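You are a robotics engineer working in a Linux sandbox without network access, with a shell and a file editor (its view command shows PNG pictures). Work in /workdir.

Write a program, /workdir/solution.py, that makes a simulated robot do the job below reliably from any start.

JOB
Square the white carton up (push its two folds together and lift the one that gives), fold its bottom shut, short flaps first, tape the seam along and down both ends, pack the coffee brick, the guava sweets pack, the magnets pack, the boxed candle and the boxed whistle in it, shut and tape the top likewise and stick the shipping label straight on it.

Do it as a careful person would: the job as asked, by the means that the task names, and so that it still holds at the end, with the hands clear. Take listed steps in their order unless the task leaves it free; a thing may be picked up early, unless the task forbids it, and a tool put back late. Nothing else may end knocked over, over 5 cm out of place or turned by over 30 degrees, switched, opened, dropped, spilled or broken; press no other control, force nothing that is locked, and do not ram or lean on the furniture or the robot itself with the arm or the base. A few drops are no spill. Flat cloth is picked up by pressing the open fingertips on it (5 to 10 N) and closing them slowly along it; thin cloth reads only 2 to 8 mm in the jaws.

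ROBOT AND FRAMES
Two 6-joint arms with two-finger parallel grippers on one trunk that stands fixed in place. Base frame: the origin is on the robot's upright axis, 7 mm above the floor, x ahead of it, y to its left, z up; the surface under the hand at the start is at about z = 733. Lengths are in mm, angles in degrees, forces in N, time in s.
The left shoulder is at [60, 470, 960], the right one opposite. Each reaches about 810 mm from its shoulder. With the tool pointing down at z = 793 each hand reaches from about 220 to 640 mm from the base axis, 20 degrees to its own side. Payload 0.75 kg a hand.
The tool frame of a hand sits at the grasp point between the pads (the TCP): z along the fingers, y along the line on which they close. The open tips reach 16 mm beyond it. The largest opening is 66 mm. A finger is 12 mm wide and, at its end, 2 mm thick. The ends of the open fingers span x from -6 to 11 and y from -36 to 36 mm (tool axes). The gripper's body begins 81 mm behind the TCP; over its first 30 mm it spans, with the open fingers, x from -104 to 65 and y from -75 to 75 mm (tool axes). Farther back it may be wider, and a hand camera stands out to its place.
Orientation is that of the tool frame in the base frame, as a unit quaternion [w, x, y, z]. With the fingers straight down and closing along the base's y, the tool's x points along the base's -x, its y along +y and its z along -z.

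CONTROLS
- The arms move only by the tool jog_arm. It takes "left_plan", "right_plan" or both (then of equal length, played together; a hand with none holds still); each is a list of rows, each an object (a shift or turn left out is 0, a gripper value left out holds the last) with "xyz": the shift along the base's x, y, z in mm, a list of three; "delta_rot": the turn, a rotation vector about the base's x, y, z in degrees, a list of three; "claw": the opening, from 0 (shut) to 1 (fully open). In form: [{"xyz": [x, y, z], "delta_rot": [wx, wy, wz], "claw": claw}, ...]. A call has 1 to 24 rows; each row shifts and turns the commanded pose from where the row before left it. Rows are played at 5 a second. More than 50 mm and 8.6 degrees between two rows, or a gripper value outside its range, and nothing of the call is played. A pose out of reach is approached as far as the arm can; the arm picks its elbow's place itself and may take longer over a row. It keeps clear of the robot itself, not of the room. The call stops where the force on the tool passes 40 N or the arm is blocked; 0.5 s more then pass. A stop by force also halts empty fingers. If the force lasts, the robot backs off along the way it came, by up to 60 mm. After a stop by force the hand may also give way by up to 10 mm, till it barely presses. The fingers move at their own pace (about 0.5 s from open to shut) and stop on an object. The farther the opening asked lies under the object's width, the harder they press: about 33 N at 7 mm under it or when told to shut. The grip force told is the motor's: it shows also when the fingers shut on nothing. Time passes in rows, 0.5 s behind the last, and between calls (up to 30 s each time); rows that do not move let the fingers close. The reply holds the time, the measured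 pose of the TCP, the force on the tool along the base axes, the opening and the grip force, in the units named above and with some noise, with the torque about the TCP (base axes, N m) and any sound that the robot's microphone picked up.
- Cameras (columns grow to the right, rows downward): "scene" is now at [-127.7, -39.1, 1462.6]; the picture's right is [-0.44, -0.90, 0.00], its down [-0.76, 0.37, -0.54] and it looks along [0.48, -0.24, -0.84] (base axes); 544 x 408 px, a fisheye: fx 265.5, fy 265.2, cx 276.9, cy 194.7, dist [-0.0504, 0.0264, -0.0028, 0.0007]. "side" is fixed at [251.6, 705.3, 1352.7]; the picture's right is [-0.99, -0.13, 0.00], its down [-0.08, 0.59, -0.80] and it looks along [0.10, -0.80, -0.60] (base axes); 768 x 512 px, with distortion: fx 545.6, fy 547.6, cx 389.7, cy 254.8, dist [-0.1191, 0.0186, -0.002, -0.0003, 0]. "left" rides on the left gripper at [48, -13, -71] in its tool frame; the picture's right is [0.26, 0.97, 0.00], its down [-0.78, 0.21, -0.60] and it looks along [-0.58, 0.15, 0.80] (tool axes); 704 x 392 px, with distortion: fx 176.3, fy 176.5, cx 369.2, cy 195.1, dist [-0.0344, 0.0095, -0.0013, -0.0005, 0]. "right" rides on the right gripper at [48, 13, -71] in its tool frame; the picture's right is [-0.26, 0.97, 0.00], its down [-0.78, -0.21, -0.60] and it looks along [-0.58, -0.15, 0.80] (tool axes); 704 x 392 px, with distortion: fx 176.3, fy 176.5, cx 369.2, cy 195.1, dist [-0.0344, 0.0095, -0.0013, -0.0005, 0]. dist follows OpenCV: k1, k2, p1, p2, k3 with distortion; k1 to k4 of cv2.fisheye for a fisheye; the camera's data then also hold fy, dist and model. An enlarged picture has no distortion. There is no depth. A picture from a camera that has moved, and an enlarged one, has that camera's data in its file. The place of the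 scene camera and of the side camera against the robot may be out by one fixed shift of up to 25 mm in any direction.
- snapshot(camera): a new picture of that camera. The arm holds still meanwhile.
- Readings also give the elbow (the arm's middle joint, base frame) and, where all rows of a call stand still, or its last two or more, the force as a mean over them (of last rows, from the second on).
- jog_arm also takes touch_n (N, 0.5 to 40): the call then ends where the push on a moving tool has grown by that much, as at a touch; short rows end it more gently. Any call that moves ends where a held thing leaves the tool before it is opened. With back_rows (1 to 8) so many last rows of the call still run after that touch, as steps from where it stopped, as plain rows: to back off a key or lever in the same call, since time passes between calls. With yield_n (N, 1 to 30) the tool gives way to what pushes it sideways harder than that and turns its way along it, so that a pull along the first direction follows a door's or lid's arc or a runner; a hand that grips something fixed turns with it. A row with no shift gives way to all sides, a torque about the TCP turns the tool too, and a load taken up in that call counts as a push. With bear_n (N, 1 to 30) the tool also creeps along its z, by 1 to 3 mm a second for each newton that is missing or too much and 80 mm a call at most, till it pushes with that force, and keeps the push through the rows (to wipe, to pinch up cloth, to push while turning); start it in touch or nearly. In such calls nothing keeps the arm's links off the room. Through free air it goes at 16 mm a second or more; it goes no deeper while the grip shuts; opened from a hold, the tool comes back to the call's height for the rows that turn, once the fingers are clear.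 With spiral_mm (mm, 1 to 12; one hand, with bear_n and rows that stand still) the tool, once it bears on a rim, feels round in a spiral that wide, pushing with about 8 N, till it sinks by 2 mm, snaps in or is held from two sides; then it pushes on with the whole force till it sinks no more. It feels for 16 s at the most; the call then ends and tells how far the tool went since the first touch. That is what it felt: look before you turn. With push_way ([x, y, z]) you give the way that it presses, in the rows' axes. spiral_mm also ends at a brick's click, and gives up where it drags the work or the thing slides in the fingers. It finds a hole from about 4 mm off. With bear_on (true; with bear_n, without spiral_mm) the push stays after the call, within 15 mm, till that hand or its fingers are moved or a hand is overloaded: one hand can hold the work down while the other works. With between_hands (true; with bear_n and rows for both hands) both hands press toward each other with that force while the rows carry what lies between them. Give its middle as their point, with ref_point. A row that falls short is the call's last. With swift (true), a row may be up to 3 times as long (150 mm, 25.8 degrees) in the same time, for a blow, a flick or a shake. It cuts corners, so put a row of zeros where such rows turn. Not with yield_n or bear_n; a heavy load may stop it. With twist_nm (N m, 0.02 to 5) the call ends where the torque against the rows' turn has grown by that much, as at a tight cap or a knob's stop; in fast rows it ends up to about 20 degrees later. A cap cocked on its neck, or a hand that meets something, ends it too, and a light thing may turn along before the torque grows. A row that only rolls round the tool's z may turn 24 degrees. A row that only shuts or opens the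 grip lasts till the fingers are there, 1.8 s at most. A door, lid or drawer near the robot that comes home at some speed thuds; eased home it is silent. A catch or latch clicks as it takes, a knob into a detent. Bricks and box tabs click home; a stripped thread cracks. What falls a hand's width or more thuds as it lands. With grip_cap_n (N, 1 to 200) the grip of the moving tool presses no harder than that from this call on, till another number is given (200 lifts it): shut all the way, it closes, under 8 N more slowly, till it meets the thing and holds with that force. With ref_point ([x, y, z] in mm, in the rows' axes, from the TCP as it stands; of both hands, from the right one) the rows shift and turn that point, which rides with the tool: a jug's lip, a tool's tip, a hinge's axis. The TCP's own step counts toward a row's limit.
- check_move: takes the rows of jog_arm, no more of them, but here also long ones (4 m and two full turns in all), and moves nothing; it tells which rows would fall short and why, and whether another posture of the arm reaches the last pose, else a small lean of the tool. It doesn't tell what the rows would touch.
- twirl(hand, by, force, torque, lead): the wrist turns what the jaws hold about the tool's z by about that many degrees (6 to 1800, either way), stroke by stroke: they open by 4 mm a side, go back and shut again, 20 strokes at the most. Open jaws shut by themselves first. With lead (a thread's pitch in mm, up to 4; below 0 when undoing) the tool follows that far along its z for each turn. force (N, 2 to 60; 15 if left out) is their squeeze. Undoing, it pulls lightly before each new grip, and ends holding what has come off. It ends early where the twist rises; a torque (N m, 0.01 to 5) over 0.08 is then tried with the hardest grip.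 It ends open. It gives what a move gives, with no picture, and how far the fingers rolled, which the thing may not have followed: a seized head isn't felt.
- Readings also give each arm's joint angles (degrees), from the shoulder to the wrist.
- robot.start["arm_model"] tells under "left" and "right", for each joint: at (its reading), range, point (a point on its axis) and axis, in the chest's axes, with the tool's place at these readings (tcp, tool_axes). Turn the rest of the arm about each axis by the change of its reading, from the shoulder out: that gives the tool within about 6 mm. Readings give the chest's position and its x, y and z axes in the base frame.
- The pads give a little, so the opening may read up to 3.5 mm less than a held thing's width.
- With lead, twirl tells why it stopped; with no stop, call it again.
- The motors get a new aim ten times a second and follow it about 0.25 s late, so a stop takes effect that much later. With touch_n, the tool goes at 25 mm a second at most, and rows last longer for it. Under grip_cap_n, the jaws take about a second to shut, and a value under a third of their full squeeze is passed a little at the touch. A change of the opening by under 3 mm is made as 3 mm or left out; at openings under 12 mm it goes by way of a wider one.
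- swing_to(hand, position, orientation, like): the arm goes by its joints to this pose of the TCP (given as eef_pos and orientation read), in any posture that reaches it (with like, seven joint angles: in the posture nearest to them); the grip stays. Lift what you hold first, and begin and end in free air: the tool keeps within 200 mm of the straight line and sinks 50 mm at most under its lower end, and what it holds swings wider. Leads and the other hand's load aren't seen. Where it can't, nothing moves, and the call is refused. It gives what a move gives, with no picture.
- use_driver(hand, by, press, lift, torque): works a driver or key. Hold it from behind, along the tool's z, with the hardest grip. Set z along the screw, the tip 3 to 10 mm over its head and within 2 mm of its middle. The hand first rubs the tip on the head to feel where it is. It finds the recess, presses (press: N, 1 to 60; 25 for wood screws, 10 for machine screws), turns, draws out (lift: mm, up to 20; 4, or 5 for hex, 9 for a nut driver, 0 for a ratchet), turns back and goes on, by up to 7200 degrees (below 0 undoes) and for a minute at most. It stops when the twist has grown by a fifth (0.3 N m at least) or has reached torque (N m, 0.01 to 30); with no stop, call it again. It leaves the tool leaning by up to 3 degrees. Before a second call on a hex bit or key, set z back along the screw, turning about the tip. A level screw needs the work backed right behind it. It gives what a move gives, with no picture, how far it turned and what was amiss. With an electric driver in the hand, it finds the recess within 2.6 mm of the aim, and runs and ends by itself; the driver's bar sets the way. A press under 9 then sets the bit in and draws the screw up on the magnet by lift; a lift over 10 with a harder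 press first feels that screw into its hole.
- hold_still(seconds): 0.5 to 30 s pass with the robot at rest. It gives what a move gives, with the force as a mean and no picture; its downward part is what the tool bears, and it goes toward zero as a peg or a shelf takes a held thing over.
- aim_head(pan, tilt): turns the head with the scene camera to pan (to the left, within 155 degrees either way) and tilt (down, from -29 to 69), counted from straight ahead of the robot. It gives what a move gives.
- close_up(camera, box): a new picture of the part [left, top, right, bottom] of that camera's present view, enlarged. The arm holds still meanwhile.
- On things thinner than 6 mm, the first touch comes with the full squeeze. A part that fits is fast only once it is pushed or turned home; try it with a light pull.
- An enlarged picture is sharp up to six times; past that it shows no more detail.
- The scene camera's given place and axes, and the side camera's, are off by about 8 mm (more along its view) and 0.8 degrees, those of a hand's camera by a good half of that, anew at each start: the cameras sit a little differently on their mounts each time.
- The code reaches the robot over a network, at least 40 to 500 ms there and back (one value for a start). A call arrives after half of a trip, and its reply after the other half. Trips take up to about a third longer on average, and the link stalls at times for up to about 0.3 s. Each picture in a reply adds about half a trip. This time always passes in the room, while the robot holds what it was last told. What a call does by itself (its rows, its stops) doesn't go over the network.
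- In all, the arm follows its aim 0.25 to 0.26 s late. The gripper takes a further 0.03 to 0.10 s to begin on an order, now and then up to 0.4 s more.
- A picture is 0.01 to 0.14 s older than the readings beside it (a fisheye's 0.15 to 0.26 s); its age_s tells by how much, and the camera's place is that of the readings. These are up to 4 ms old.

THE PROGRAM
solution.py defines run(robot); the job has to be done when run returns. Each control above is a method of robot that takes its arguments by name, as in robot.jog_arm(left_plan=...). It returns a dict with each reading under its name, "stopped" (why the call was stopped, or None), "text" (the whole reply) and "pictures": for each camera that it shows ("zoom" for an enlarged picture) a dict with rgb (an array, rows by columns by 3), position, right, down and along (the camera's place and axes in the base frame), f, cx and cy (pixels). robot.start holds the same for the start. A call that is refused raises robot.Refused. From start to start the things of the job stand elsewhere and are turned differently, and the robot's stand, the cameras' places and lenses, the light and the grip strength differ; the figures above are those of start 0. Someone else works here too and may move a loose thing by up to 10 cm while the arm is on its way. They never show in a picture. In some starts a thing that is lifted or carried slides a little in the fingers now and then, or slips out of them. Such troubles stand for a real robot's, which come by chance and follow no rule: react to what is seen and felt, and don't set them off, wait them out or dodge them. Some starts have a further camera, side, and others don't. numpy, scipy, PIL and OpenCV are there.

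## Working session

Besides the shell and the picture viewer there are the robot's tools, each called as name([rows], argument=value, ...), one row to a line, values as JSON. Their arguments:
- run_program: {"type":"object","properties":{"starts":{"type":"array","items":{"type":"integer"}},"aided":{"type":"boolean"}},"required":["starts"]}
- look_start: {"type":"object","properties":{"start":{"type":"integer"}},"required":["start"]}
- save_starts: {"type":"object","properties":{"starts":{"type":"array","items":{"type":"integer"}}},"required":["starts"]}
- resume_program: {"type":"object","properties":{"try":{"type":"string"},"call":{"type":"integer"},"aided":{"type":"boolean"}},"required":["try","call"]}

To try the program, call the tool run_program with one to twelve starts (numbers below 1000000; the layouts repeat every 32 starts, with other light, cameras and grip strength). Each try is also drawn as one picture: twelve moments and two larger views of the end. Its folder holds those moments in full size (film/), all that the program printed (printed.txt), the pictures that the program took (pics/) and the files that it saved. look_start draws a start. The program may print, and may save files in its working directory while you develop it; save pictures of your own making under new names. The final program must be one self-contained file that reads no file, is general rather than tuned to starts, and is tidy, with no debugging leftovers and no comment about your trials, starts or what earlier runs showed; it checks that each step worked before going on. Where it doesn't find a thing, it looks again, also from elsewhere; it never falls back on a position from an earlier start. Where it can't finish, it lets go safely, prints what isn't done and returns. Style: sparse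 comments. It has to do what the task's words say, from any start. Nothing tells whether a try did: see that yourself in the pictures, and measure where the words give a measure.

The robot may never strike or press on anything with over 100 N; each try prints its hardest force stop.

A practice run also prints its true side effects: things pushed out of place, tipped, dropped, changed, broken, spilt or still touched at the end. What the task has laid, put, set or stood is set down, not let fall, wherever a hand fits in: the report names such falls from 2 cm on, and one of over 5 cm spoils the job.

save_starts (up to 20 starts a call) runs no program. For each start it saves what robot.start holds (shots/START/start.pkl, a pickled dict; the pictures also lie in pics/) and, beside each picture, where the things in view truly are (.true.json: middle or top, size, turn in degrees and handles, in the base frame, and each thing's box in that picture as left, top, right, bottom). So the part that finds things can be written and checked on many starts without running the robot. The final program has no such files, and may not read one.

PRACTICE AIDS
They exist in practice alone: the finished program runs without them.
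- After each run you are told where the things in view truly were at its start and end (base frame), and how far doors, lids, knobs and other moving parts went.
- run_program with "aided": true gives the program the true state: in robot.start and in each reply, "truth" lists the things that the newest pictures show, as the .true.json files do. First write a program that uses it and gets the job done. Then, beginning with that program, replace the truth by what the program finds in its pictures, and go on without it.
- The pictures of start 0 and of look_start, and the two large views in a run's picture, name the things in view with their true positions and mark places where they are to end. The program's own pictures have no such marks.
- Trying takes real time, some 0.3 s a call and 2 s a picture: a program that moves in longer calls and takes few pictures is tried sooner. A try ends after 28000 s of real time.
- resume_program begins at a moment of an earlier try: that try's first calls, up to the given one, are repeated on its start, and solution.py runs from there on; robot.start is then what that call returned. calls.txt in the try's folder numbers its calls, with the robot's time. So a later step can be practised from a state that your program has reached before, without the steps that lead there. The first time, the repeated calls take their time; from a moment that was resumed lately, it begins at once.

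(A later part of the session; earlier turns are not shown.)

run_program(starts=[245,252,253,254,255,256,257,258,259,260,261,262])

```text
start 245: the program ran to its end; ended at 1378 s after 648 calls; force stops 1, the hardest at 40 N; side effects: none; picture: runs/141_start245/film.png
truly, at the start (base frame, mm): white carton middle [391.0, 68.0, 733.0], turned -98.0 degrees; coffee brick middle [323.0, 245.0, 749.0], turned 175.0 degrees; white carton inside top [347.0, 75.0, 819.0], turned -98.0 degrees; guava sweets pack middle [274.0, 395.0, 746.0], turned -53.0 degrees; magnets pack middle [401.0, 388.0, 743.0], turned 34.0 degrees; boxed candle middle [526.0, 245.0, 750.0], turned 12.0 degrees; boxed whistle middle [583.0, 33.0, 748.0], turned -5.0 degrees; shipping label middle [589.0, -177.0, 806.0], turned -127.0 degrees; red tape gun middle [417.0, -395.0, 760.0], turned 2.0 degrees; white carton left wall middle [396.0, 103.0, 739.0], turned to 2.0 degrees (shut 90.0, open 0.0); white carton left bottom flap middle [307.0, 116.0, 739.0], turned to 0.0 degrees (shut 90.0, open 0.0); white carton left top flap middle [485.0, 89.0, 739.0], turned to 0.0 degrees (shut 90.0, open 0.0); white carton front bottom flap middle [298.0, 82.0, 733.0], turned to 0.0 degrees (shut 90.0, open 0.0)
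truly, at the end (base frame, mm): white carton middle [423.0, 157.0, 783.0], turned -69.0 degrees; coffee brick middle [362.0, 197.0, 756.0], turned 118.0 degrees; white carton inside top [342.0, 126.0, 739.0], turned -69.0 degrees; guava sweets pack middle [399.0, 85.0, 753.0], turned 112.0 degrees; magnets pack middle [352.0, 188.0, 786.0], turned -68.0 degrees; boxed candle middle [292.0, 162.0, 757.0], turned -69.0 degrees; boxed whistle middle [328.0, 75.0, 755.0], turned -68.0 degrees; shipping label middle [308.0, 107.0, 836.0], turned 21.0 degrees; red tape gun middle [417.0, -398.0, 760.0], turned 2.0 degrees; white carton left top flap middle [317.0, 197.0, 830.0], turned to 89.9 degrees (shut 90.0, open 0.0); white carton left wall middle [300.0, 237.0, 783.0], turned to 87.7 degrees (shut 90.0, open 0.0); white carton front top flap middle [383.0, 142.0, 834.0], turned to 90.2 degrees (shut 90.0, open 0.0)
truly, parts that move: white carton left wall turns from 90 (shut) to 0 (open) degrees: 2 at the start, 2 to 95.2 on the way, 87.7 at the end; white carton left bottom flap turns from 90 (shut) to 0 (open) degrees: 0 at the start, 0 to 93.7 on the way, 89.7 at the end; white carton left top flap turns from 90 (shut) to 0 (open) degrees: 0 at the start, 0 to 93 on the way, 89.9 at the end; white carton front bottom flap turns from 90 (shut) to 0 (open) degrees: 0 at the start, -2.5 to 90.3 on the way, 90 at the end; white carton right top flap turns from 90 (shut) to 0 (open) degrees: -0 at the start, -3.7 to 121.7 on the way, 89.9 at the end; white carton right wall turns from 90 (shut) to 0 (open) degrees: 2 at the start, 2 to 95.2 on the way, 87.7 at the end; white carton back top flap turns from 90 (shut) to 0 (open) degrees: 0 at the start, -1 to 90.3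 on the way, 90.2 at the end; white carton back wall turns from 90 (shut) to 0 (open) degrees: 178 at the start, 84.8 to 178 on the way, 92.3 at the end

start 252: the program ran to its end; ended at 1357 s after 722 calls; force stops 0; side effects: none; picture: runs/141_start252/film.png
truly, at the start (base frame, mm): white carton middle [420.0, -140.0, 749.0], turned -104.0 degrees; coffee brick middle [367.0, 105.0, 765.0], turned -104.0 degrees; white carton inside top [377.0, -129.0, 836.0], turned -104.0 degrees; guava sweets pack middle [454.0, 84.0, 762.0], turned -104.0 degrees; magnets pack middle [539.0, 53.0, 759.0], turned -102.0 degrees; boxed candle middle [653.0, 119.0, 766.0], turned 39.0 degrees; boxed whistle middle [597.0, -247.0, 764.0], turned -21.0 degrees; shipping label middle [576.0, -409.0, 822.0], turned -104.0 degrees; white carton back wall middle [380.0, -305.0, 759.0], turned to 178.0 degrees (shut 90.0, open 0.0); white carton back bottom flap middle [289.0, -282.0, 759.0], turned to 0.0 degrees (shut 90.0, open 0.0); white carton back top flap middle [471.0, -327.0, 759.0], turned to 0.0 degrees (shut 90.0, open 0.0); white carton left wall middle [429.0, -105.0, 756.0], turned to 2.0 degrees (shut 90.0, open 0.0); white carton front bottom flap middle [329.0, -117.0, 749.0], turned to 0.0 degrees (shut 90.0, open 0.0); white carton front top flap middle [512.0, -162.0, 749.0], turned to 0.0 degrees (shut 90.0, open 0.0); white carton left bottom flap middle [341.0, -84.0, 756.0], turned to 0.0 degrees (shut 90.0, open 0.0); white carton left top flap middle [516.0, -127.0, 756.0], turned to 0.0 degrees (shut 90.0, open 0.0)
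truly, at the end (base frame, mm): white carton middle [489.0, -46.0, 800.0], turned -73.0 degrees; coffee brick middle [423.0, -9.0, 772.0], turned -74.0 degrees; white carton inside top [406.0, -72.0, 755.0], turned -73.0 degrees; guava sweets pack middle [457.0, -117.0, 769.0], turned -74.0 degrees; magnets pack middle [423.0, -13.0, 802.0], turned 107.0 degrees; boxed candle middle [350.0, -34.0, 773.0], turned 103.0 degrees; boxed whistle middle [385.0, -124.0, 771.0], turned 108.0 degrees; shipping label middle [371.0, -86.0, 852.0], turned 17.0 degrees; red tape gun middle [359.0, -570.0, 776.0], turned -3.0 degrees; white carton right top flap middle [429.0, -150.0, 846.0], turned to 89.9 degrees (shut 90.0, open 0.0); label feeder middle [601.0, -415.0, 785.0], turned -104.0 degrees; white carton right wall middle [443.0, -191.0, 800.0], turned to 88.0 degrees (shut 90.0, open 0.0)
truly, parts that move: white carton back wall turns from 90 (shut) to 0 (open) degrees: 178 at the start, 82.5 to 178 on the way, 92 at the end; white carton back bottom flap turns from 90 (shut) to 0 (open) degrees: 0 at the start, -1.2 to 90.3 on the way, 90 at the end; white carton back top flap turns from 90 (shut) to 0 (open) degrees: 0 at the start, -0.9 to 90.3 on the way, 90.2 at the end; white carton left wall turns from 90 (shut) to 0 (open) degrees: 2 at the start, 2 to 97.5 on the way, 88 at the end; white carton front bottom flap turns from 90 (shut) to 0 (open) degrees: 0 at the start, -2.4 to 90.3 on the way, 90 at the end; white carton front top flap turns from 90 (shut) to 0 (open) degrees: 0 at the start, -2.4 to 90.3 on the way, 90.2 at the end; white carton left bottom flap turns from 90 (shut) to 0 (open) degrees: 0 at the start, 0 to 94.9 on the way, 89.7 at the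 end; white carton left top flap turns from 90 (shut) to 0 (open) degrees: 0 at the start, 0 to 92.5 on the way, 89.9 at the end

start 253: the program ran to its end; ended at 1151 s after 571 calls; force stops 0; side effects: none; picture: runs/141_start253/film.png
truly, at the start (base frame, mm): white carton middle [438.0, 76.0, 739.0], turned -111.0 degrees; coffee brick middle [246.0, 283.0, 755.0], turned -76.0 degrees; white carton inside top [397.0, 93.0, 826.0], turned -111.0 degrees; guava sweets pack middle [328.0, 432.0, 752.0], turned 104.0 degrees; magnets pack middle [354.0, 306.0, 749.0], turned 115.0 degrees; boxed candle middle [458.0, 441.0, 756.0], turned -100.0 degrees; boxed whistle middle [653.0, 172.0, 754.0], turned -25.0 degrees; shipping label middle [633.0, -91.0, 813.0], turned -85.0 degrees; white carton back bottom flap middle [289.0, -48.0, 749.0], turned to 0.0 degrees (shut 90.0, open 0.0); white carton right bottom flap middle [280.0, -82.0, 742.0], turned to -0.0 degrees (shut 90.0, open 0.0); white carton back wall middle [376.0, -82.0, 749.0], turned to 178.0 degrees (shut 90.0, open 0.0); white carton front bottom flap middle [351.0, 111.0, 739.0], turned to 0.0 degrees (shut 90.0, open 0.0); white carton right wall middle [363.0, -115.0, 742.0], turned to 2.0 degrees (shut 90.0, open 0.0); white carton left bottom flap middle [367.0, 142.0, 746.0], turned to 0.0 degrees (shut 90.0, open 0.0); white carton left wall middle [451.0, 109.0, 746.0], turned to 2.0 degrees (shut 90.0, open 0.0); white carton back top flap middle [464.0, -116.0, 749.0], turned to 0.0 degrees (shut 90.0, open 0.0)
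truly, at the end (base frame, mm): white carton middle [436.0, 65.0, 790.0], turned -76.0 degrees; coffee brick middle [371.0, 105.0, 763.0], turned -76.0 degrees; white carton inside top [352.0, 44.0, 745.0], turned -76.0 degrees; guava sweets pack middle [400.0, -2.0, 760.0], turned -76.0 degrees; magnets pack middle [370.0, 101.0, 793.0], turned 104.0 degrees; boxed candle middle [302.0, 84.0, 764.0], turned 104.0 degrees; boxed whistle middle [326.0, -7.0, 762.0], turned -66.0 degrees; shipping label middle [317.0, 31.0, 842.0], turned 14.0 degrees; red tape gun middle [510.0, -336.0, 766.0], turned 36.0 degrees
truly, parts that move: white carton back bottom flap turns from 90 (shut) to 0 (open) degrees: 0 at the start, -1.3 to 90.3 on the way, 90 at the end; white carton right bottom flap turns from 90 (shut) to 0 (open) degrees: -0 at the start, -0 to 125.7 on the way, 89.7 at the end; white carton back wall turns from 90 (shut) to 0 (open) degrees: 178 at the start, 82.6 to 178 on the way, 92.3 at the end; white carton front bottom flap turns from 90 (shut) to 0 (open) degrees: 0 at the start, -2 to 90.3 on the way, 90 at the end; white carton right wall turns from 90 (shut) to 0 (open) degrees: 2 at the start, 2 to 97.4 on the way, 87.7 at the end; white carton left bottom flap turns from 90 (shut) to 0 (open) degrees: 0 at the start, 0 to 94.7 on the way, 89.7 at the end; white carton left wall turns from 90 (shut) to 0 (open) degrees: 2 at the start, 2 to 97.4 on the way, 87.7 at the end; white carton back top flap turns from 90 (shut) to 0 (open) degrees: 0 at the start, -0.4 to 90.3 on the way, 90.3 at the end

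start 254: the program ran to its end; ended at 1441 s after 719 calls; force stops 0; side effects: none; picture: runs/141_start254/film.png
truly, at the start (base frame, mm): white carton middle [368.0, -60.0, 750.0], turned -76.0 degrees; coffee brick middle [316.0, 168.0, 766.0], turned -97.0 degrees; white carton inside top [325.0, -71.0, 837.0], turned -76.0 degrees; guava sweets pack middle [392.0, 150.0, 763.0], turned -101.0 degrees; magnets pack middle [530.0, 173.0, 760.0], turned -165.0 degrees; boxed candle middle [540.0, 258.0, 767.0], turned 3.0 degrees; boxed whistle middle [653.0, 212.0, 765.0], turned -140.0 degrees; shipping label middle [601.0, -312.0, 824.0], turned -109.0 degrees; white carton back bottom flap middle [320.0, -247.0, 760.0], turned to 0.0 degrees (shut 90.0, open 0.0); white carton back wall middle [410.0, -224.0, 760.0], turned to 178.0 degrees (shut 90.0, open 0.0); white carton front bottom flap middle [277.0, -83.0, 750.0], turned to 0.0 degrees (shut 90.0, open 0.0); white carton left bottom flap middle [272.0, -48.0, 757.0], turned to 0.0 degrees (shut 90.0, open 0.0); white carton left wall middle [360.0, -26.0, 757.0], turned to 2.0 degrees (shut 90.0, open 0.0); white carton back top flap middle [501.0, -201.0, 760.0], turned to 0.0 degrees (shut 90.0, open 0.0); white carton front top flap middle [459.0, -36.0, 750.0], turned to 0.0 degrees (shut 90.0, open 0.0); white carton left top flap middle [447.0, -3.0, 757.0], turned to 0.0 degrees (shut 90.0, open 0.0)
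truly, at the end (base frame, mm): white carton middle [449.0, -52.0, 801.0], turned -74.0 degrees; coffee brick middle [385.0, -14.0, 773.0], turned 106.0 degrees; white carton inside top [366.0, -75.0, 756.0], turned -74.0 degrees; guava sweets pack middle [415.0, -123.0, 770.0], turned -73.0 degrees; magnets pack middle [384.0, -17.0, 803.0], turned 106.0 degrees; boxed candle middle [316.0, -37.0, 774.0], turned -74.0 degrees; boxed whistle middle [344.0, -129.0, 772.0], turned 113.0 degrees; shipping label middle [330.0, -91.0, 853.0], turned 16.0 degrees; red tape gun middle [494.0, -535.0, 777.0], turned 3.0 degrees; white carton right top flap middle [387.0, -155.0, 848.0], turned to 89.9 degrees (shut 90.0, open 0.0); white carton right wall middle [400.0, -196.0, 801.0], turned to 87.7 degrees (shut 90.0, open 0.0)
truly, parts that move: white carton back bottom flap turns from 90 (shut) to 0 (open) degrees: 0 at the start, -0.9 to 90.3 on the way, 90 at the end; white carton back wall turns from 90 (shut) to 0 (open) degrees: 178 at the start, 83.7 to 178 on the way, 92.3 at the end; white carton front bottom flap turns from 90 (shut) to 0 (open) degrees: 0 at the start, -2.5 to 90.3 on the way, 90 at the end; white carton left bottom flap turns from 90 (shut) to 0 (open) degrees: 0 at the start, 0 to 95.2 on the way, 89.7 at the end; white carton left wall turns from 90 (shut) to 0 (open) degrees: 2 at the start, 2 to 96.3 on the way, 87.7 at the end; white carton back top flap turns from 90 (shut) to 0 (open) degrees: 0 at the start, -1.1 to 90.3 on the way, 90.2 at the end; white carton front top flap turns from 90 (shut) to 0 (open) degrees: 0 at the start, -2.1 to 90.3 on the way, 90.1 at the end; white carton left top flap turns from 90 (shut) to 0 (open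) degrees: 0 at the start, 0 to 94.1 on the way, 89.9 at the end

start 255: the program ran to its end; ended at 1772 s after 858 calls; force stops 0; side effects: none; picture: runs/141_start255/film.png
truly, at the start (base frame, mm): white carton middle [374.0, -89.0, 745.0], turned -62.0 degrees; coffee brick middle [293.0, 126.0, 761.0], turned -81.0 degrees; white carton inside top [335.0, -109.0, 832.0], turned -62.0 degrees; guava sweets pack middle [381.0, 139.0, 758.0], turned -95.0 degrees; magnets pack middle [508.0, 183.0, 755.0], turned -61.0 degrees; boxed candle middle [478.0, 265.0, 762.0], turned 178.0 degrees; boxed whistle middle [550.0, 21.0, 760.0], turned -78.0 degrees; shipping label middle [667.0, -286.0, 819.0], turned -69.0 degrees; white carton left bottom flap middle [278.0, -99.0, 752.0], turned to 0.0 degrees (shut 90.0, open 0.0); white carton front bottom flap middle [291.0, -132.0, 745.0], turned to 0.0 degrees (shut 90.0, open 0.0); white carton left wall middle [358.0, -57.0, 752.0], turned to 2.0 degrees (shut 90.0, open 0.0); white carton back bottom flap middle [370.0, -283.0, 755.0], turned to 0.0 degrees (shut 90.0, open 0.0); white carton back wall middle [453.0, -239.0, 755.0], turned to 178.0 degrees (shut 90.0, open 0.0); white carton left top flap middle [438.0, -16.0, 752.0], turned to 0.0 degrees (shut 90.0, open 0.0); white carton front top flap middle [458.0, -45.0, 745.0], turned to 0.0 degrees (shut 90.0, open 0.0); white carton back top flap middle [536.0, -196.0, 755.0], turned to 0.0 degrees (shut 90.0, open 0.0)
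truly, at the end (base frame, mm): white carton middle [455.0, -56.0, 796.0], turned -71.0 degrees; coffee brick middle [389.0, -20.0, 768.0], turned 109.0 degrees; white carton inside top [372.0, -84.0, 751.0], turned -71.0 degrees; guava sweets pack middle [424.0, -125.0, 765.0], turned -71.0 degrees; magnets pack middle [389.0, -23.0, 798.0], turned 108.0 degrees; boxed candle middle [324.0, -44.0, 769.0], turned 108.0 degrees; boxed whistle middle [355.0, -136.0, 767.0], turned -63.0 degrees; shipping label middle [335.0, -100.0, 848.0], turned 18.0 degrees; red tape gun middle [499.0, -522.0, 772.0], turned 9.0 degrees; white carton right top flap middle [397.0, -162.0, 843.0], turned to 89.9 degrees (shut 90.0, open 0.0); white carton right wall middle [412.0, -202.0, 796.0], turned to 87.7 degrees (shut 90.0, open 0.0)
truly, parts that move: white carton left bottom flap turns from 90 (shut) to 0 (open) degrees: 0 at the start, 0 to 95.5 on the way, 89.7 at the end; white carton front bottom flap turns from 90 (shut) to 0 (open) degrees: 0 at the start, -2.4 to 90.3 on the way, 90 at the end; white carton left wall turns from 90 (shut) to 0 (open) degrees: 2 at the start, 2 to 89 on the way, 87.7 at the end; white carton back bottom flap turns from 90 (shut) to 0 (open) degrees: 0 at the start, -1.4 to 90.3 on the way, 90 at the end; white carton back wall turns from 90 (shut) to 0 (open) degrees: 178 at the start, 91 to 178 on the way, 92.3 at the end; white carton left top flap turns from 90 (shut) to 0 (open) degrees: 0 at the start, -0.3 to 95.5 on the way, 89.9 at the end; white carton front top flap turns from 90 (shut) to 0 (open) degrees: 0 at the start, -2.3 to 90.3 on the way, 90.2 at the end; white carton back top flap turns from 90 (shut) to 0 (open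) degrees: 0 at the start, -0.2 to 90.3 on the way, 90.2 at the end

start 256: the program ran to its end; ended at 1524 s after 662 calls; force stops 0; side effects: none; picture: runs/141_start256/film.png
truly, at the start (base frame, mm): white carton middle [329.0, -43.0, 744.0], turned -111.0 degrees; coffee brick middle [250.0, 196.0, 760.0], turned -95.0 degrees; white carton inside top [288.0, -27.0, 831.0], turned -111.0 degrees; guava sweets pack middle [334.0, 242.0, 757.0], turned -98.0 degrees; magnets pack middle [594.0, 80.0, 754.0], turned 8.0 degrees; boxed candle middle [519.0, 202.0, 761.0], turned 58.0 degrees; boxed whistle middle [550.0, -88.0, 759.0], turned -132.0 degrees; shipping label middle [621.0, -266.0, 817.0], turned -109.0 degrees; white carton back wall middle [269.0, -201.0, 754.0], turned to 178.0 degrees (shut 90.0, open 0.0); white carton back top flap middle [356.0, -235.0, 754.0], turned to 0.0 degrees (shut 90.0, open 0.0); white carton back bottom flap middle [181.0, -168.0, 754.0], turned to 0.0 degrees (shut 90.0, open 0.0); white carton front top flap middle [417.0, -76.0, 744.0], turned to 0.0 degrees (shut 90.0, open 0.0); white carton left wall middle [342.0, -10.0, 751.0], turned to 2.0 degrees (shut 90.0, open 0.0); white carton left bottom flap middle [258.0, 22.0, 751.0], turned to 0.0 degrees (shut 90.0, open 0.0); white carton left top flap middle [426.0, -42.0, 751.0], turned to 0.0 degrees (shut 90.0, open 0.0); white carton front bottom flap middle [242.0, -9.0, 744.0], turned to 0.0 degrees (shut 90.0, open 0.0)
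truly, at the end (base frame, mm): white carton middle [424.0, -18.0, 795.0], turned -69.0 degrees; coffee brick middle [355.0, 14.0, 767.0], turned 111.0 degrees; white carton inside top [343.0, -49.0, 750.0], turned -69.0 degrees; guava sweets pack middle [396.0, -94.0, 764.0], turned -70.0 degrees; magnets pack middle [358.0, 12.0, 797.0], turned 110.0 degrees; boxed candle middle [292.0, -14.0, 768.0], turned -70.0 degrees; boxed whistle middle [324.0, -103.0, 766.0], turned 111.0 degrees; shipping label middle [307.0, -70.0, 847.0], turned 21.0 degrees; red tape gun middle [347.0, -498.0, 771.0], turned -18.0 degrees
truly, parts that move: white carton back wall turns from 90 (shut) to 0 (open) degrees: 178 at the start, 87 to 178 on the way, 92.3 at the end; white carton back top flap turns from 90 (shut) to 0 (open) degrees: 0 at the start, 0 to 90.1 on the way, 90.1 at the end; white carton back bottom flap turns from 90 (shut) to 0 (open) degrees: 0 at the start, -1.5 to 90.3 on the way, 90 at the end; white carton front top flap turns from 90 (shut) to 0 (open) degrees: 0 at the start, -1.6 to 90.3 on the way, 90.1 at the end; white carton left wall turns from 90 (shut) to 0 (open) degrees: 2 at the start, 2 to 93 on the way, 87.7 at the end; white carton left bottom flap turns from 90 (shut) to 0 (open) degrees: 0 at the start, 0 to 93.2 on the way, 89.7 at the end; white carton left top flap turns from 90 (shut) to 0 (open) degrees: 0 at the start, -1.4 to 94.4 on the way, 89.9 at the end; white carton front bottom flap turns from 90 (shut) to 0 (open) degrees: 0 at the start, -3.4 to 90.2 on the way, 90 at the end

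start 257: the program ran to its end; ended at 1235 s after 642 calls; force stops 0; side effects: none; picture: runs/141_start257/film.png
truly, at the start (base frame, mm): white carton middle [433.0, -7.0, 744.0], turned -100.0 degrees; coffee brick middle [365.0, 309.0, 760.0], turned -56.0 degrees; white carton inside top [389.0, 1.0, 831.0], turned -100.0 degrees; guava sweets pack middle [524.0, 325.0, 757.0], turned 149.0 degrees; magnets pack middle [521.0, 165.0, 754.0], turned 177.0 degrees; boxed candle middle [633.0, 269.0, 761.0], turned 73.0 degrees; boxed whistle middle [641.0, 83.0, 759.0], turned -138.0 degrees; shipping label middle [708.0, -240.0, 817.0], turned -105.0 degrees; white carton back bottom flap middle [311.0, -158.0, 754.0], turned to 0.0 degrees (shut 90.0, open 0.0); white carton left bottom flap middle [350.0, 43.0, 751.0], turned to 0.0 degrees (shut 90.0, open 0.0); white carton right bottom flap middle [309.0, -193.0, 747.0], turned to -0.0 degrees (shut 90.0, open 0.0); white carton left wall middle [438.0, 28.0, 751.0], turned to 2.0 degrees (shut 90.0, open 0.0); white carton front bottom flap middle [340.0, 9.0, 744.0], turned to 0.0 degrees (shut 90.0, open 0.0); white carton back wall middle [404.0, -174.0, 754.0], turned to 178.0 degrees (shut 90.0, open 0.0); white carton right wall middle [398.0, -209.0, 747.0], turned to 2.0 degrees (shut 90.0, open 0.0); white carton left top flap middle [527.0, 13.0, 751.0], turned to 0.0 degrees (shut 90.0, open 0.0)
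truly, at the end (base frame, mm): white carton middle [475.0, -28.0, 795.0], turned -76.0 degrees; coffee brick middle [417.0, 12.0, 767.0], turned 107.0 degrees; white carton inside top [391.0, -49.0, 750.0], turned -76.0 degrees; guava sweets pack middle [441.0, -97.0, 764.0], turned -77.0 degrees; magnets pack middle [417.0, 9.0, 797.0], turned -72.0 degrees; boxed candle middle [344.0, -8.0, 768.0], turned -78.0 degrees; boxed whistle middle [367.0, -100.0, 766.0], turned -71.0 degrees; shipping label middle [356.0, -63.0, 847.0], turned 15.0 degrees; red tape gun middle [470.0, -389.0, 771.0], turned 12.0 degrees
truly, parts that move: white carton back bottom flap turns from 90 (shut) to 0 (open) degrees: 0 at the start, -1 to 90.3 on the way, 90 at the end; white carton left bottom flap turns from 90 (shut) to 0 (open) degrees: 0 at the start, 0 to 94 on the way, 89.7 at the end; white carton right bottom flap turns from 90 (shut) to 0 (open) degrees: -0 at the start, -0 to 125.4 on the way, 89.7 at the end; white carton left wall turns from 90 (shut) to 0 (open) degrees: 2 at the start, 2 to 98.1 on the way, 87.7 at the end; white carton front bottom flap turns from 90 (shut) to 0 (open) degrees: 0 at the start, -2.1 to 90.3 on the way, 90 at the end; white carton back wall turns from 90 (shut) to 0 (open) degrees: 178 at the start, 81.9 to 178 on the way, 92.3 at the end; white carton right wall turns from 90 (shut) to 0 (open) degrees: 2 at the start, 2 to 98.1 on the way, 87.7 at the end; white carton left top flap turns from 90 (shut) to 0 (open) degrees: 0 at the start, 0 to 96.1 on the way, 90 at the end

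start 258: the program ran to its end; ended at 1308 s after 693 calls; force stops 0; side effects: none; picture: runs/141_start258/film.png
truly, at the start (base frame, mm): white carton middle [276.0, -119.0, 738.0], turned -112.0 degrees; coffee brick middle [320.0, 244.0, 754.0], turned -21.0 degrees; white carton inside top [235.0, -103.0, 825.0], turned -112.0 degrees; guava sweets pack middle [379.0, 80.0, 751.0], turned -33.0 degrees; magnets pack middle [524.0, 134.0, 748.0], turned 147.0 degrees; boxed candle middle [441.0, -182.0, 755.0], turned -140.0 degrees; boxed whistle middle [497.0, 45.0, 753.0], turned -53.0 degrees; shipping label middle [466.0, -402.0, 811.0], turned -108.0 degrees; white carton front top flap middle [364.0, -154.0, 738.0], turned to 0.0 degrees (shut 90.0, open 0.0); white carton left top flap middle [373.0, -120.0, 745.0], turned to 0.0 degrees (shut 90.0, open 0.0); white carton back top flap middle [301.0, -312.0, 748.0], turned to 0.0 degrees (shut 90.0, open 0.0); white carton left wall middle [289.0, -86.0, 745.0], turned to 2.0 degrees (shut 90.0, open 0.0); white carton back wall middle [214.0, -277.0, 748.0], turned to 178.0 degrees (shut 90.0, open 0.0); white carton left bottom flap middle [206.0, -53.0, 745.0], turned to 0.0 degrees (shut 90.0, open 0.0); label feeder middle [490.0, -409.0, 774.0], turned -108.0 degrees; white carton front bottom flap middle [189.0, -84.0, 738.0], turned to 0.0 degrees (shut 90.0, open 0.0)
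truly, at the end (base frame, mm): white carton middle [393.0, -83.0, 788.0], turned -70.0 degrees; coffee brick middle [330.0, -50.0, 761.0], turned -68.0 degrees; white carton inside top [312.0, -113.0, 744.0], turned -70.0 degrees; guava sweets pack middle [364.0, -155.0, 758.0], turned -70.0 degrees; magnets pack middle [329.0, -51.0, 791.0], turned 112.0 degrees; boxed candle middle [260.0, -76.0, 762.0], turned 109.0 degrees; boxed whistle middle [291.0, -161.0, 760.0], turned 112.0 degrees; shipping label middle [280.0, -129.0, 841.0], turned 20.0 degrees; red tape gun middle [323.0, -576.0, 765.0], turned 12.0 degrees; label feeder middle [490.0, -409.0, 774.0], turned -108.0 degrees; white carton right top flap middle [339.0, -189.0, 835.0], turned to 89.9 degrees (shut 90.0, open 0.0); white carton right wall middle [355.0, -229.0, 789.0], turned to 88.3 degrees (shut 90.0, open 0.0); white carton back top flap middle [273.0, -133.0, 839.0], turned to 90.2 degrees (shut 90.0, open 0.0)
truly, parts that move: white carton front top flap turns from 90 (shut) to 0 (open) degrees: 0 at the start, -1.7 to 90.3 on the way, 90.2 at the end; white carton left top flap turns from 90 (shut) to 0 (open) degrees: 0 at the start, 0 to 90.7 on the way, 89.9 at the end; white carton back top flap turns from 90 (shut) to 0 (open) degrees: 0 at the start, -1.1 to 90.3 on the way, 90.2 at the end; white carton left wall turns from 90 (shut) to 0 (open) degrees: 2 at the start, 2 to 98.9 on the way, 88.3 at the end; white carton back wall turns from 90 (shut) to 0 (open) degrees: 178 at the start, 81.1 to 178 on the way, 91.7 at the end; white carton left bottom flap turns from 90 (shut) to 0 (open) degrees: 0 at the start, 0 to 94.2 on the way, 89.7 at the end; white carton front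 bottom flap turns from 90 (shut) to 0 (open) degrees: 0 at the start, -2 to 90.3 on the way, 90 at the end; white carton back bottom flap turns from 90 (shut) to 0 (open) degrees: 0 at the start, -1.2 to 90.3 on the way, 90 at the end

start 259: the program ran to its end; ended at 1299 s after 637 calls; force stops 0; side effects: none; picture: runs/141_start259/film.png
truly, at the start (base frame, mm): white carton middle [312.0, -6.0, 739.0], turned -63.0 degrees; coffee brick middle [263.0, 264.0, 755.0], turned -90.0 degrees; white carton inside top [272.0, -26.0, 825.0], turned -63.0 degrees; guava sweets pack middle [382.0, 252.0, 752.0], turned 37.0 degrees; magnets pack middle [495.0, 36.0, 749.0], turned -13.0 degrees; boxed candle middle [575.0, 271.0, 756.0], turned -36.0 degrees; boxed whistle middle [605.0, 118.0, 754.0], turned 179.0 degrees; shipping label middle [620.0, -257.0, 812.0], turned -81.0 degrees; white carton back wall middle [388.0, -158.0, 748.0], turned to 178.0 degrees (shut 90.0, open 0.0); white carton back bottom flap middle [304.0, -200.0, 748.0], turned to 0.0 degrees (shut 90.0, open 0.0); white carton back top flap middle [472.0, -116.0, 748.0], turned to 0.0 degrees (shut 90.0, open 0.0); white carton left wall middle [296.0, 25.0, 746.0], turned to 2.0 degrees (shut 90.0, open 0.0); white carton front bottom flap middle [228.0, -48.0, 739.0], turned to 0.0 degrees (shut 90.0, open 0.0); white carton left bottom flap middle [216.0, -15.0, 746.0], turned to 0.0 degrees (shut 90.0, open 0.0); white carton right top flap middle [484.0, -149.0, 742.0], turned to -0.0 degrees (shut 90.0, open 0.0); white carton front top flap middle [396.0, 36.0, 739.0], turned to 0.0 degrees (shut 90.0, open 0.0)
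truly, at the end (base frame, mm): white carton middle [453.0, 17.0, 789.0], turned -67.0 degrees; coffee brick middle [382.0, 48.0, 762.0], turned 112.0 degrees; white carton inside top [373.0, -17.0, 745.0], turned -67.0 degrees; guava sweets pack middle [429.0, -57.0, 759.0], turned 112.0 degrees; magnets pack middle [385.0, 45.0, 792.0], turned 113.0 degrees; boxed candle middle [319.0, 18.0, 763.0], turned 111.0 degrees; boxed whistle middle [356.0, -70.0, 761.0], turned 118.0 degrees; shipping label middle [340.0, -35.0, 842.0], turned 20.0 degrees; red tape gun middle [375.0, -374.0, 766.0], turned 7.0 degrees
truly, parts that move: white carton back wall turns from 90 (shut) to 0 (open) degrees: 178 at the start, 81.9 to 178 on the way, 91.6 at the end; white carton back bottom flap turns from 90 (shut) to 0 (open) degrees: 0 at the start, -1.4 to 90.3 on the way, 90 at the end; white carton back top flap turns from 90 (shut) to 0 (open) degrees: 0 at the start, -0.8 to 90.3 on the way, 90.2 at the end; white carton left wall turns from 90 (shut) to 0 (open) degrees: 2 at the start, 2 to 98.1 on the way, 88.4 at the end; white carton front bottom flap turns from 90 (shut) to 0 (open) degrees: 0 at the start, -1.9 to 90.3 on the way, 90 at the end; white carton left bottom flap turns from 90 (shut) to 0 (open) degrees: 0 at the start, 0 to 93.4 on the way, 89.7 at the end; white carton right top flap turns from 90 (shut) to 0 (open) degrees: -0 at the start, -5.9 to 122.6 on the way, 89.9 at the end; white carton front top flap turns from 90 (shut) to 0 (open) degrees: 0 at the start, -0.6 to 90.3 on the way, 90.2 at the end

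start 260: the program ran to its end; ended at 1151 s after 591 calls; force stops 0; side effects: none; picture: runs/141_start260/film.png
truly, at the start (base frame, mm): white carton middle [412.0, 122.0, 747.0], turned -87.0 degrees; coffee brick middle [292.0, 342.0, 763.0], turned -87.0 degrees; white carton inside top [368.0, 120.0, 833.0], turned -87.0 degrees; guava sweets pack middle [397.0, 394.0, 760.0], turned 153.0 degrees; magnets pack middle [502.0, 347.0, 757.0], turned 97.0 degrees; boxed candle middle [602.0, 362.0, 764.0], turned 78.0 degrees; boxed whistle middle [617.0, 106.0, 762.0], turned 170.0 degrees; shipping label middle [637.0, -93.0, 820.0], turned -87.0 degrees; white carton back bottom flap middle [326.0, -52.0, 756.0], turned to 0.0 degrees (shut 90.0, open 0.0); white carton back wall middle [420.0, -48.0, 756.0], turned to 178.0 degrees (shut 90.0, open 0.0); white carton front bottom flap middle [319.0, 118.0, 747.0], turned to 0.0 degrees (shut 90.0, open 0.0); white carton back top flap middle [514.0, -43.0, 756.0], turned to 0.0 degrees (shut 90.0, open 0.0); white carton left bottom flap middle [321.0, 153.0, 753.0], turned to 0.0 degrees (shut 90.0, open 0.0); white carton left wall middle [411.0, 157.0, 753.0], turned to 2.0 degrees (shut 90.0, open 0.0); white carton front top flap middle [506.0, 126.0, 747.0], turned to 0.0 degrees (shut 90.0, open 0.0); white carton left top flap middle [501.0, 161.0, 753.0], turned to 0.0 degrees (shut 90.0, open 0.0)
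truly, at the end (base frame, mm): white carton middle [422.0, 73.0, 797.0], turned -71.0 degrees; coffee brick middle [357.0, 107.0, 770.0], turned -70.0 degrees; white carton inside top [341.0, 45.0, 753.0], turned -71.0 degrees; guava sweets pack middle [392.0, 1.0, 767.0], turned -72.0 degrees; magnets pack middle [356.0, 104.0, 800.0], turned 109.0 degrees; boxed candle middle [289.0, 80.0, 771.0], turned -71.0 degrees; boxed whistle middle [319.0, -9.0, 769.0], turned 111.0 degrees; shipping label middle [306.0, 30.0, 850.0], turned 19.0 degrees; red tape gun middle [463.0, -313.0, 774.0], turned 14.0 degrees
truly, parts that move: white carton back bottom flap turns from 90 (shut) to 0 (open) degrees: 0 at the start, -1 to 90.3 on the way, 90 at the end; white carton back wall turns from 90 (shut) to 0 (open) degrees: 178 at the start, 83 to 178 on the way, 92.3 at the end; white carton front bottom flap turns from 90 (shut) to 0 (open) degrees: 0 at the start, -1.7 to 90.3 on the way, 90 at the end; white carton back top flap turns from 90 (shut) to 0 (open) degrees: 0 at the start, -0.3 to 90.3 on the way, 90.3 at the end; white carton left bottom flap turns from 90 (shut) to 0 (open) degrees: 0 at the start, 0 to 93.6 on the way, 89.7 at the end; white carton left wall turns from 90 (shut) to 0 (open) degrees: 2 at the start, 2 to 97 on the way, 87.7 at the end; white carton front top flap turns from 90 (shut) to 0 (open) degrees: 0 at the start, 0 to 90.3 on the way, 90.2 at the end; white carton left top flap turns from 90 (shut) to 0 (open) degrees: 0 at the start, -0.1 to 94.2 on the way, 90 at the end

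start 261: the program ran to its end; ended at 1352 s after 631 calls; force stops 0; side effects: none; picture: runs/141_start261/film.png
truly, at the start (base frame, mm): coffee brick middle [257.0, 254.0, 753.0], turned -72.0 degrees; white carton inside top [389.0, 87.0, 823.0], turned -104.0 degrees; guava sweets pack middle [354.0, 299.0, 750.0], turned -85.0 degrees; magnets pack middle [448.0, 320.0, 747.0], turned 92.0 degrees; boxed candle middle [555.0, 293.0, 754.0], turned -5.0 degrees; boxed whistle middle [655.0, 120.0, 752.0], turned 178.0 degrees; shipping label middle [657.0, -150.0, 810.0], turned -63.0 degrees; white carton back bottom flap middle [301.0, -67.0, 746.0], turned to 0.0 degrees (shut 90.0, open 0.0); white carton right bottom flap middle [297.0, -102.0, 739.0], turned to -0.0 degrees (shut 90.0, open 0.0); white carton back wall middle [392.0, -89.0, 746.0], turned to 178.0 degrees (shut 90.0, open 0.0); white carton front bottom flap middle [341.0, 98.0, 736.0], turned to 0.0 degrees (shut 90.0, open 0.0); white carton right wall middle [384.0, -123.0, 739.0], turned to 2.0 degrees (shut 90.0, open 0.0); white carton left bottom flap middle [353.0, 131.0, 743.0], turned to 0.0 degrees (shut 90.0, open 0.0); white carton left wall middle [441.0, 110.0, 743.0], turned to 2.0 degrees (shut 90.0, open 0.0); white carton back top flap middle [484.0, -111.0, 746.0], turned to 0.0 degrees (shut 90.0, open 0.0); white carton right top flap middle [472.0, -144.0, 739.0], turned to -0.0 degrees (shut 90.0, open 0.0)
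truly, at the end (base frame, mm): white carton middle [433.0, -55.0, 787.0], turned -72.0 degrees; coffee brick middle [363.0, -16.0, 760.0], turned 110.0 degrees; white carton inside top [351.0, -82.0, 742.0], turned -72.0 degrees; guava sweets pack middle [402.0, -125.0, 757.0], turned -72.0 degrees; magnets pack middle [363.0, -20.0, 790.0], turned 109.0 degrees; boxed candle middle [291.0, -45.0, 761.0], turned -77.0 degrees; boxed whistle middle [326.0, -132.0, 759.0], turned 116.0 degrees; shipping label middle [310.0, -101.0, 840.0], turned 22.0 degrees; red tape gun middle [525.0, -414.0, 764.0], turned 17.0 degrees; white carton right top flap middle [375.0, -161.0, 834.0], turned to 89.9 degrees (shut 90.0, open 0.0); white carton right wall middle [390.0, -201.0, 787.0], turned to 87.7 degrees (shut 90.0, open 0.0)
truly, parts that move: white carton back bottom flap turns from 90 (shut) to 0 (open) degrees: 0 at the start, -1.1 to 90.3 on the way, 90 at the end; white carton right bottom flap turns from 90 (shut) to 0 (open) degrees: -0 at the start, -0 to 124.6 on the way, 89.7 at the end; white carton back wall turns from 90 (shut) to 0 (open) degrees: 178 at the start, 89.1 to 178 on the way, 92.3 at the end; white carton front bottom flap turns from 90 (shut) to 0 (open) degrees: 0 at the start, -2.9 to 90.3 on the way, 90 at the end; white carton right wall turns from 90 (shut) to 0 (open) degrees: 2 at the start, 2 to 90.9 on the way, 87.7 at the end; white carton left bottom flap turns from 90 (shut) to 0 (open) degrees: 0 at the start, 0 to 93.5 on the way, 89.7 at the end; white carton left wall turns from 90 (shut) to 0 (open) degrees: 2 at the start, 2 to 91 on the way, 87.7 at the end; white carton back top flap turns from 90 (shut) to 0 (open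) degrees: 0 at the start, 0 to 90.3 on the way, 90.2 at the end

start 262: the program ran to its end; ended at 1494 s after 708 calls; force stops 0; side effects: none; picture: runs/141_start262/film.png
truly, at the start (base frame, mm): white carton middle [367.0, -22.0, 736.0], turned -102.0 degrees; coffee brick middle [280.0, 219.0, 753.0], turned -96.0 degrees; white carton inside top [324.0, -12.0, 823.0], turned -102.0 degrees; guava sweets pack middle [403.0, 204.0, 750.0], turned -138.0 degrees; magnets pack middle [595.0, -42.0, 747.0], turned 10.0 degrees; boxed candle middle [577.0, 148.0, 754.0], turned 48.0 degrees; boxed whistle middle [560.0, -132.0, 752.0], turned -111.0 degrees; shipping label middle [513.0, -284.0, 810.0], turned -119.0 degrees; white carton back wall middle [331.0, -188.0, 746.0], turned to 178.0 degrees (shut 90.0, open 0.0); white carton back top flap middle [422.0, -208.0, 746.0], turned to 0.0 degrees (shut 90.0, open 0.0); white carton back bottom flap middle [239.0, -167.0, 746.0], turned to 0.0 degrees (shut 90.0, open 0.0); label feeder middle [536.0, -296.0, 772.0], turned -119.0 degrees; white carton left bottom flap middle [287.0, 32.0, 743.0], turned to 0.0 degrees (shut 90.0, open 0.0); white carton front top flap middle [459.0, -42.0, 736.0], turned to 0.0 degrees (shut 90.0, open 0.0); white carton left wall middle [375.0, 13.0, 743.0], turned to 2.0 degrees (shut 90.0, open 0.0); white carton front bottom flap middle [276.0, -2.0, 736.0], turned to 0.0 degrees (shut 90.0, open 0.0)
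truly, at the end (base frame, mm): white carton middle [432.0, 39.0, 787.0], turned -74.0 degrees; coffee brick middle [375.0, 79.0, 760.0], turned 109.0 degrees; white carton inside top [349.0, 16.0, 742.0], turned -74.0 degrees; guava sweets pack middle [397.0, -29.0, 757.0], turned -75.0 degrees; magnets pack middle [366.0, 74.0, 790.0], turned 107.0 degrees; boxed candle middle [302.0, 55.0, 761.0], turned -79.0 degrees; boxed whistle middle [325.0, -36.0, 759.0], turned -71.0 degrees; shipping label middle [314.0, -1.0, 840.0], turned 16.0 degrees; red tape gun middle [415.0, -508.0, 764.0], turned -12.0 degrees
truly, parts that move: white carton back wall turns from 90 (shut) to 0 (open) degrees: 178 at the start, 85.4 to 178 on the way, 92.3 at the end; white carton back top flap turns from 90 (shut) to 0 (open) degrees: 0 at the start, -0.6 to 90.3 on the way, 90.2 at the end; white carton back bottom flap turns from 90 (shut) to 0 (open) degrees: 0 at the start, -1.5 to 90.3 on the way, 90 at the end; white carton left bottom flap turns from 90 (shut) to 0 (open) degrees: 0 at the start, 0 to 92.7 on the way, 89.7 at the end; white carton front top flap turns from 90 (shut) to 0 (open) degrees: 0 at the start, -1 to 90.3 on the way, 90.2 at the end; white carton left wall turns from 90 (shut) to 0 (open) degrees: 2 at the start, 2 to 94.6 on the way, 87.7 at the end; white carton front bottom flap turns from 90 (shut) to 0 (open) degrees: 0 at the start, -2.6 to 90.3 on the way, 90 at the end; white carton left top flap turns from 90 (shut) to 0 (open) degrees: 0 at the start, -0.4 to 93.6 on the way, 89.9 at the end
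```

```bash
cd /workdir; wc -c runs/141_start*/printed.txt; cat tools/audit.py tools/ends.py | cut -c1-220; python3 tools/audit.py 141; python3 tools/ends.py 141
```

```text
0 runs/141_start245/printed.txt
0 runs/141_start252/printed.txt
0 runs/141_start253/printed.txt
0 runs/141_start254/printed.txt
0 runs/141_start255/printed.txt
0 runs/141_start256/printed.txt
0 runs/141_start257/printed.txt
0 runs/141_start258/printed.txt
0 runs/141_start259/printed.txt
0 runs/141_start260/printed.txt
0 runs/141_start261/printed.txt
0 runs/141_start262/printed.txt
0 total
import sys,glob,json,cv2,numpy as np
sys.path.insert(0,'/workdir/tools'); from mont import mont
run=sys.argv[1]; last=[]
for d in sorted(glob.glob(f'/workdir/runs/{run}_start*')):
    f=sorted(glob.glob(d+'/pics/*_zoom.png'),key=lambda s:int(s.split('/')[-1].split('_')[0]))[-1]
    im=cv2.imread(sorted(glob.glob(d+'/film/*.png'))[-1]); h,w=im.shape[:2]
    im=cv2.resize(im[int(h*.2):int(h*.68),int(w*.25):int(w*.9)],None,fx=2,fy=2,interpolation=cv2.INTER_CUBIC); cv2.putText(im,d[-3:],(6,30),0,1,(0,255,255),2); last.append(im)
mont(last,'/workdir/view/ends.png',4,400)
import sys,glob,json,cv2,numpy as np
sys.path.insert(0,'/workdir/tools'); from mont import mont
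run=sys.argv[1]; out=[]
for d in sorted(glob.glob(f'/workdir/runs/{run}_start*')):
    fs=sorted(glob.glob(d+'/pics/*_zoom.png'),key=lambda s:int(s.split('/')[-1].split('_')[0]))
    n=[int(f.split('/')[-1].split('_')[0]) for f in fs]; J=[json.load(open(f[:-3]+'json')) for f in fs]
    hand=[j['position'][2]<1250 for j in J]
    pairs=[i for i in range(len(fs)-1) if hand[i] and hand[i+1] and n[i+1]==n[i]+1 and n[i]>120 and J[i]['along'][1]<-.3 and J[i+1]['along'][1]>.3 and J[i]['position'][2]<1050]
    print(d[-3:],[n[i] for i in pairs])
    for i in (pairs[:1]+pairs[-1:]):
        for f in fs[i:i+2]:
            im=cv2.resize(cv2.imread(f),(300,260)); cv2.putText(im,d[-3:]+' '+f.split('/')[-1][:3],(4,22),0,.7,(0,255,255),2); out.append(im)
mont(out,'/workdir/view/tape.png',8,220)
245 [635]
252 [390, 718]
253 [266, 568]
254 [361, 713]
255 [345, 862]
256 [300, 662]
257 [291, 628]
258 [397, 696]
259 [328, 639]
260 [276, 584]
261 [266, 636]
262 [390, 699]
```

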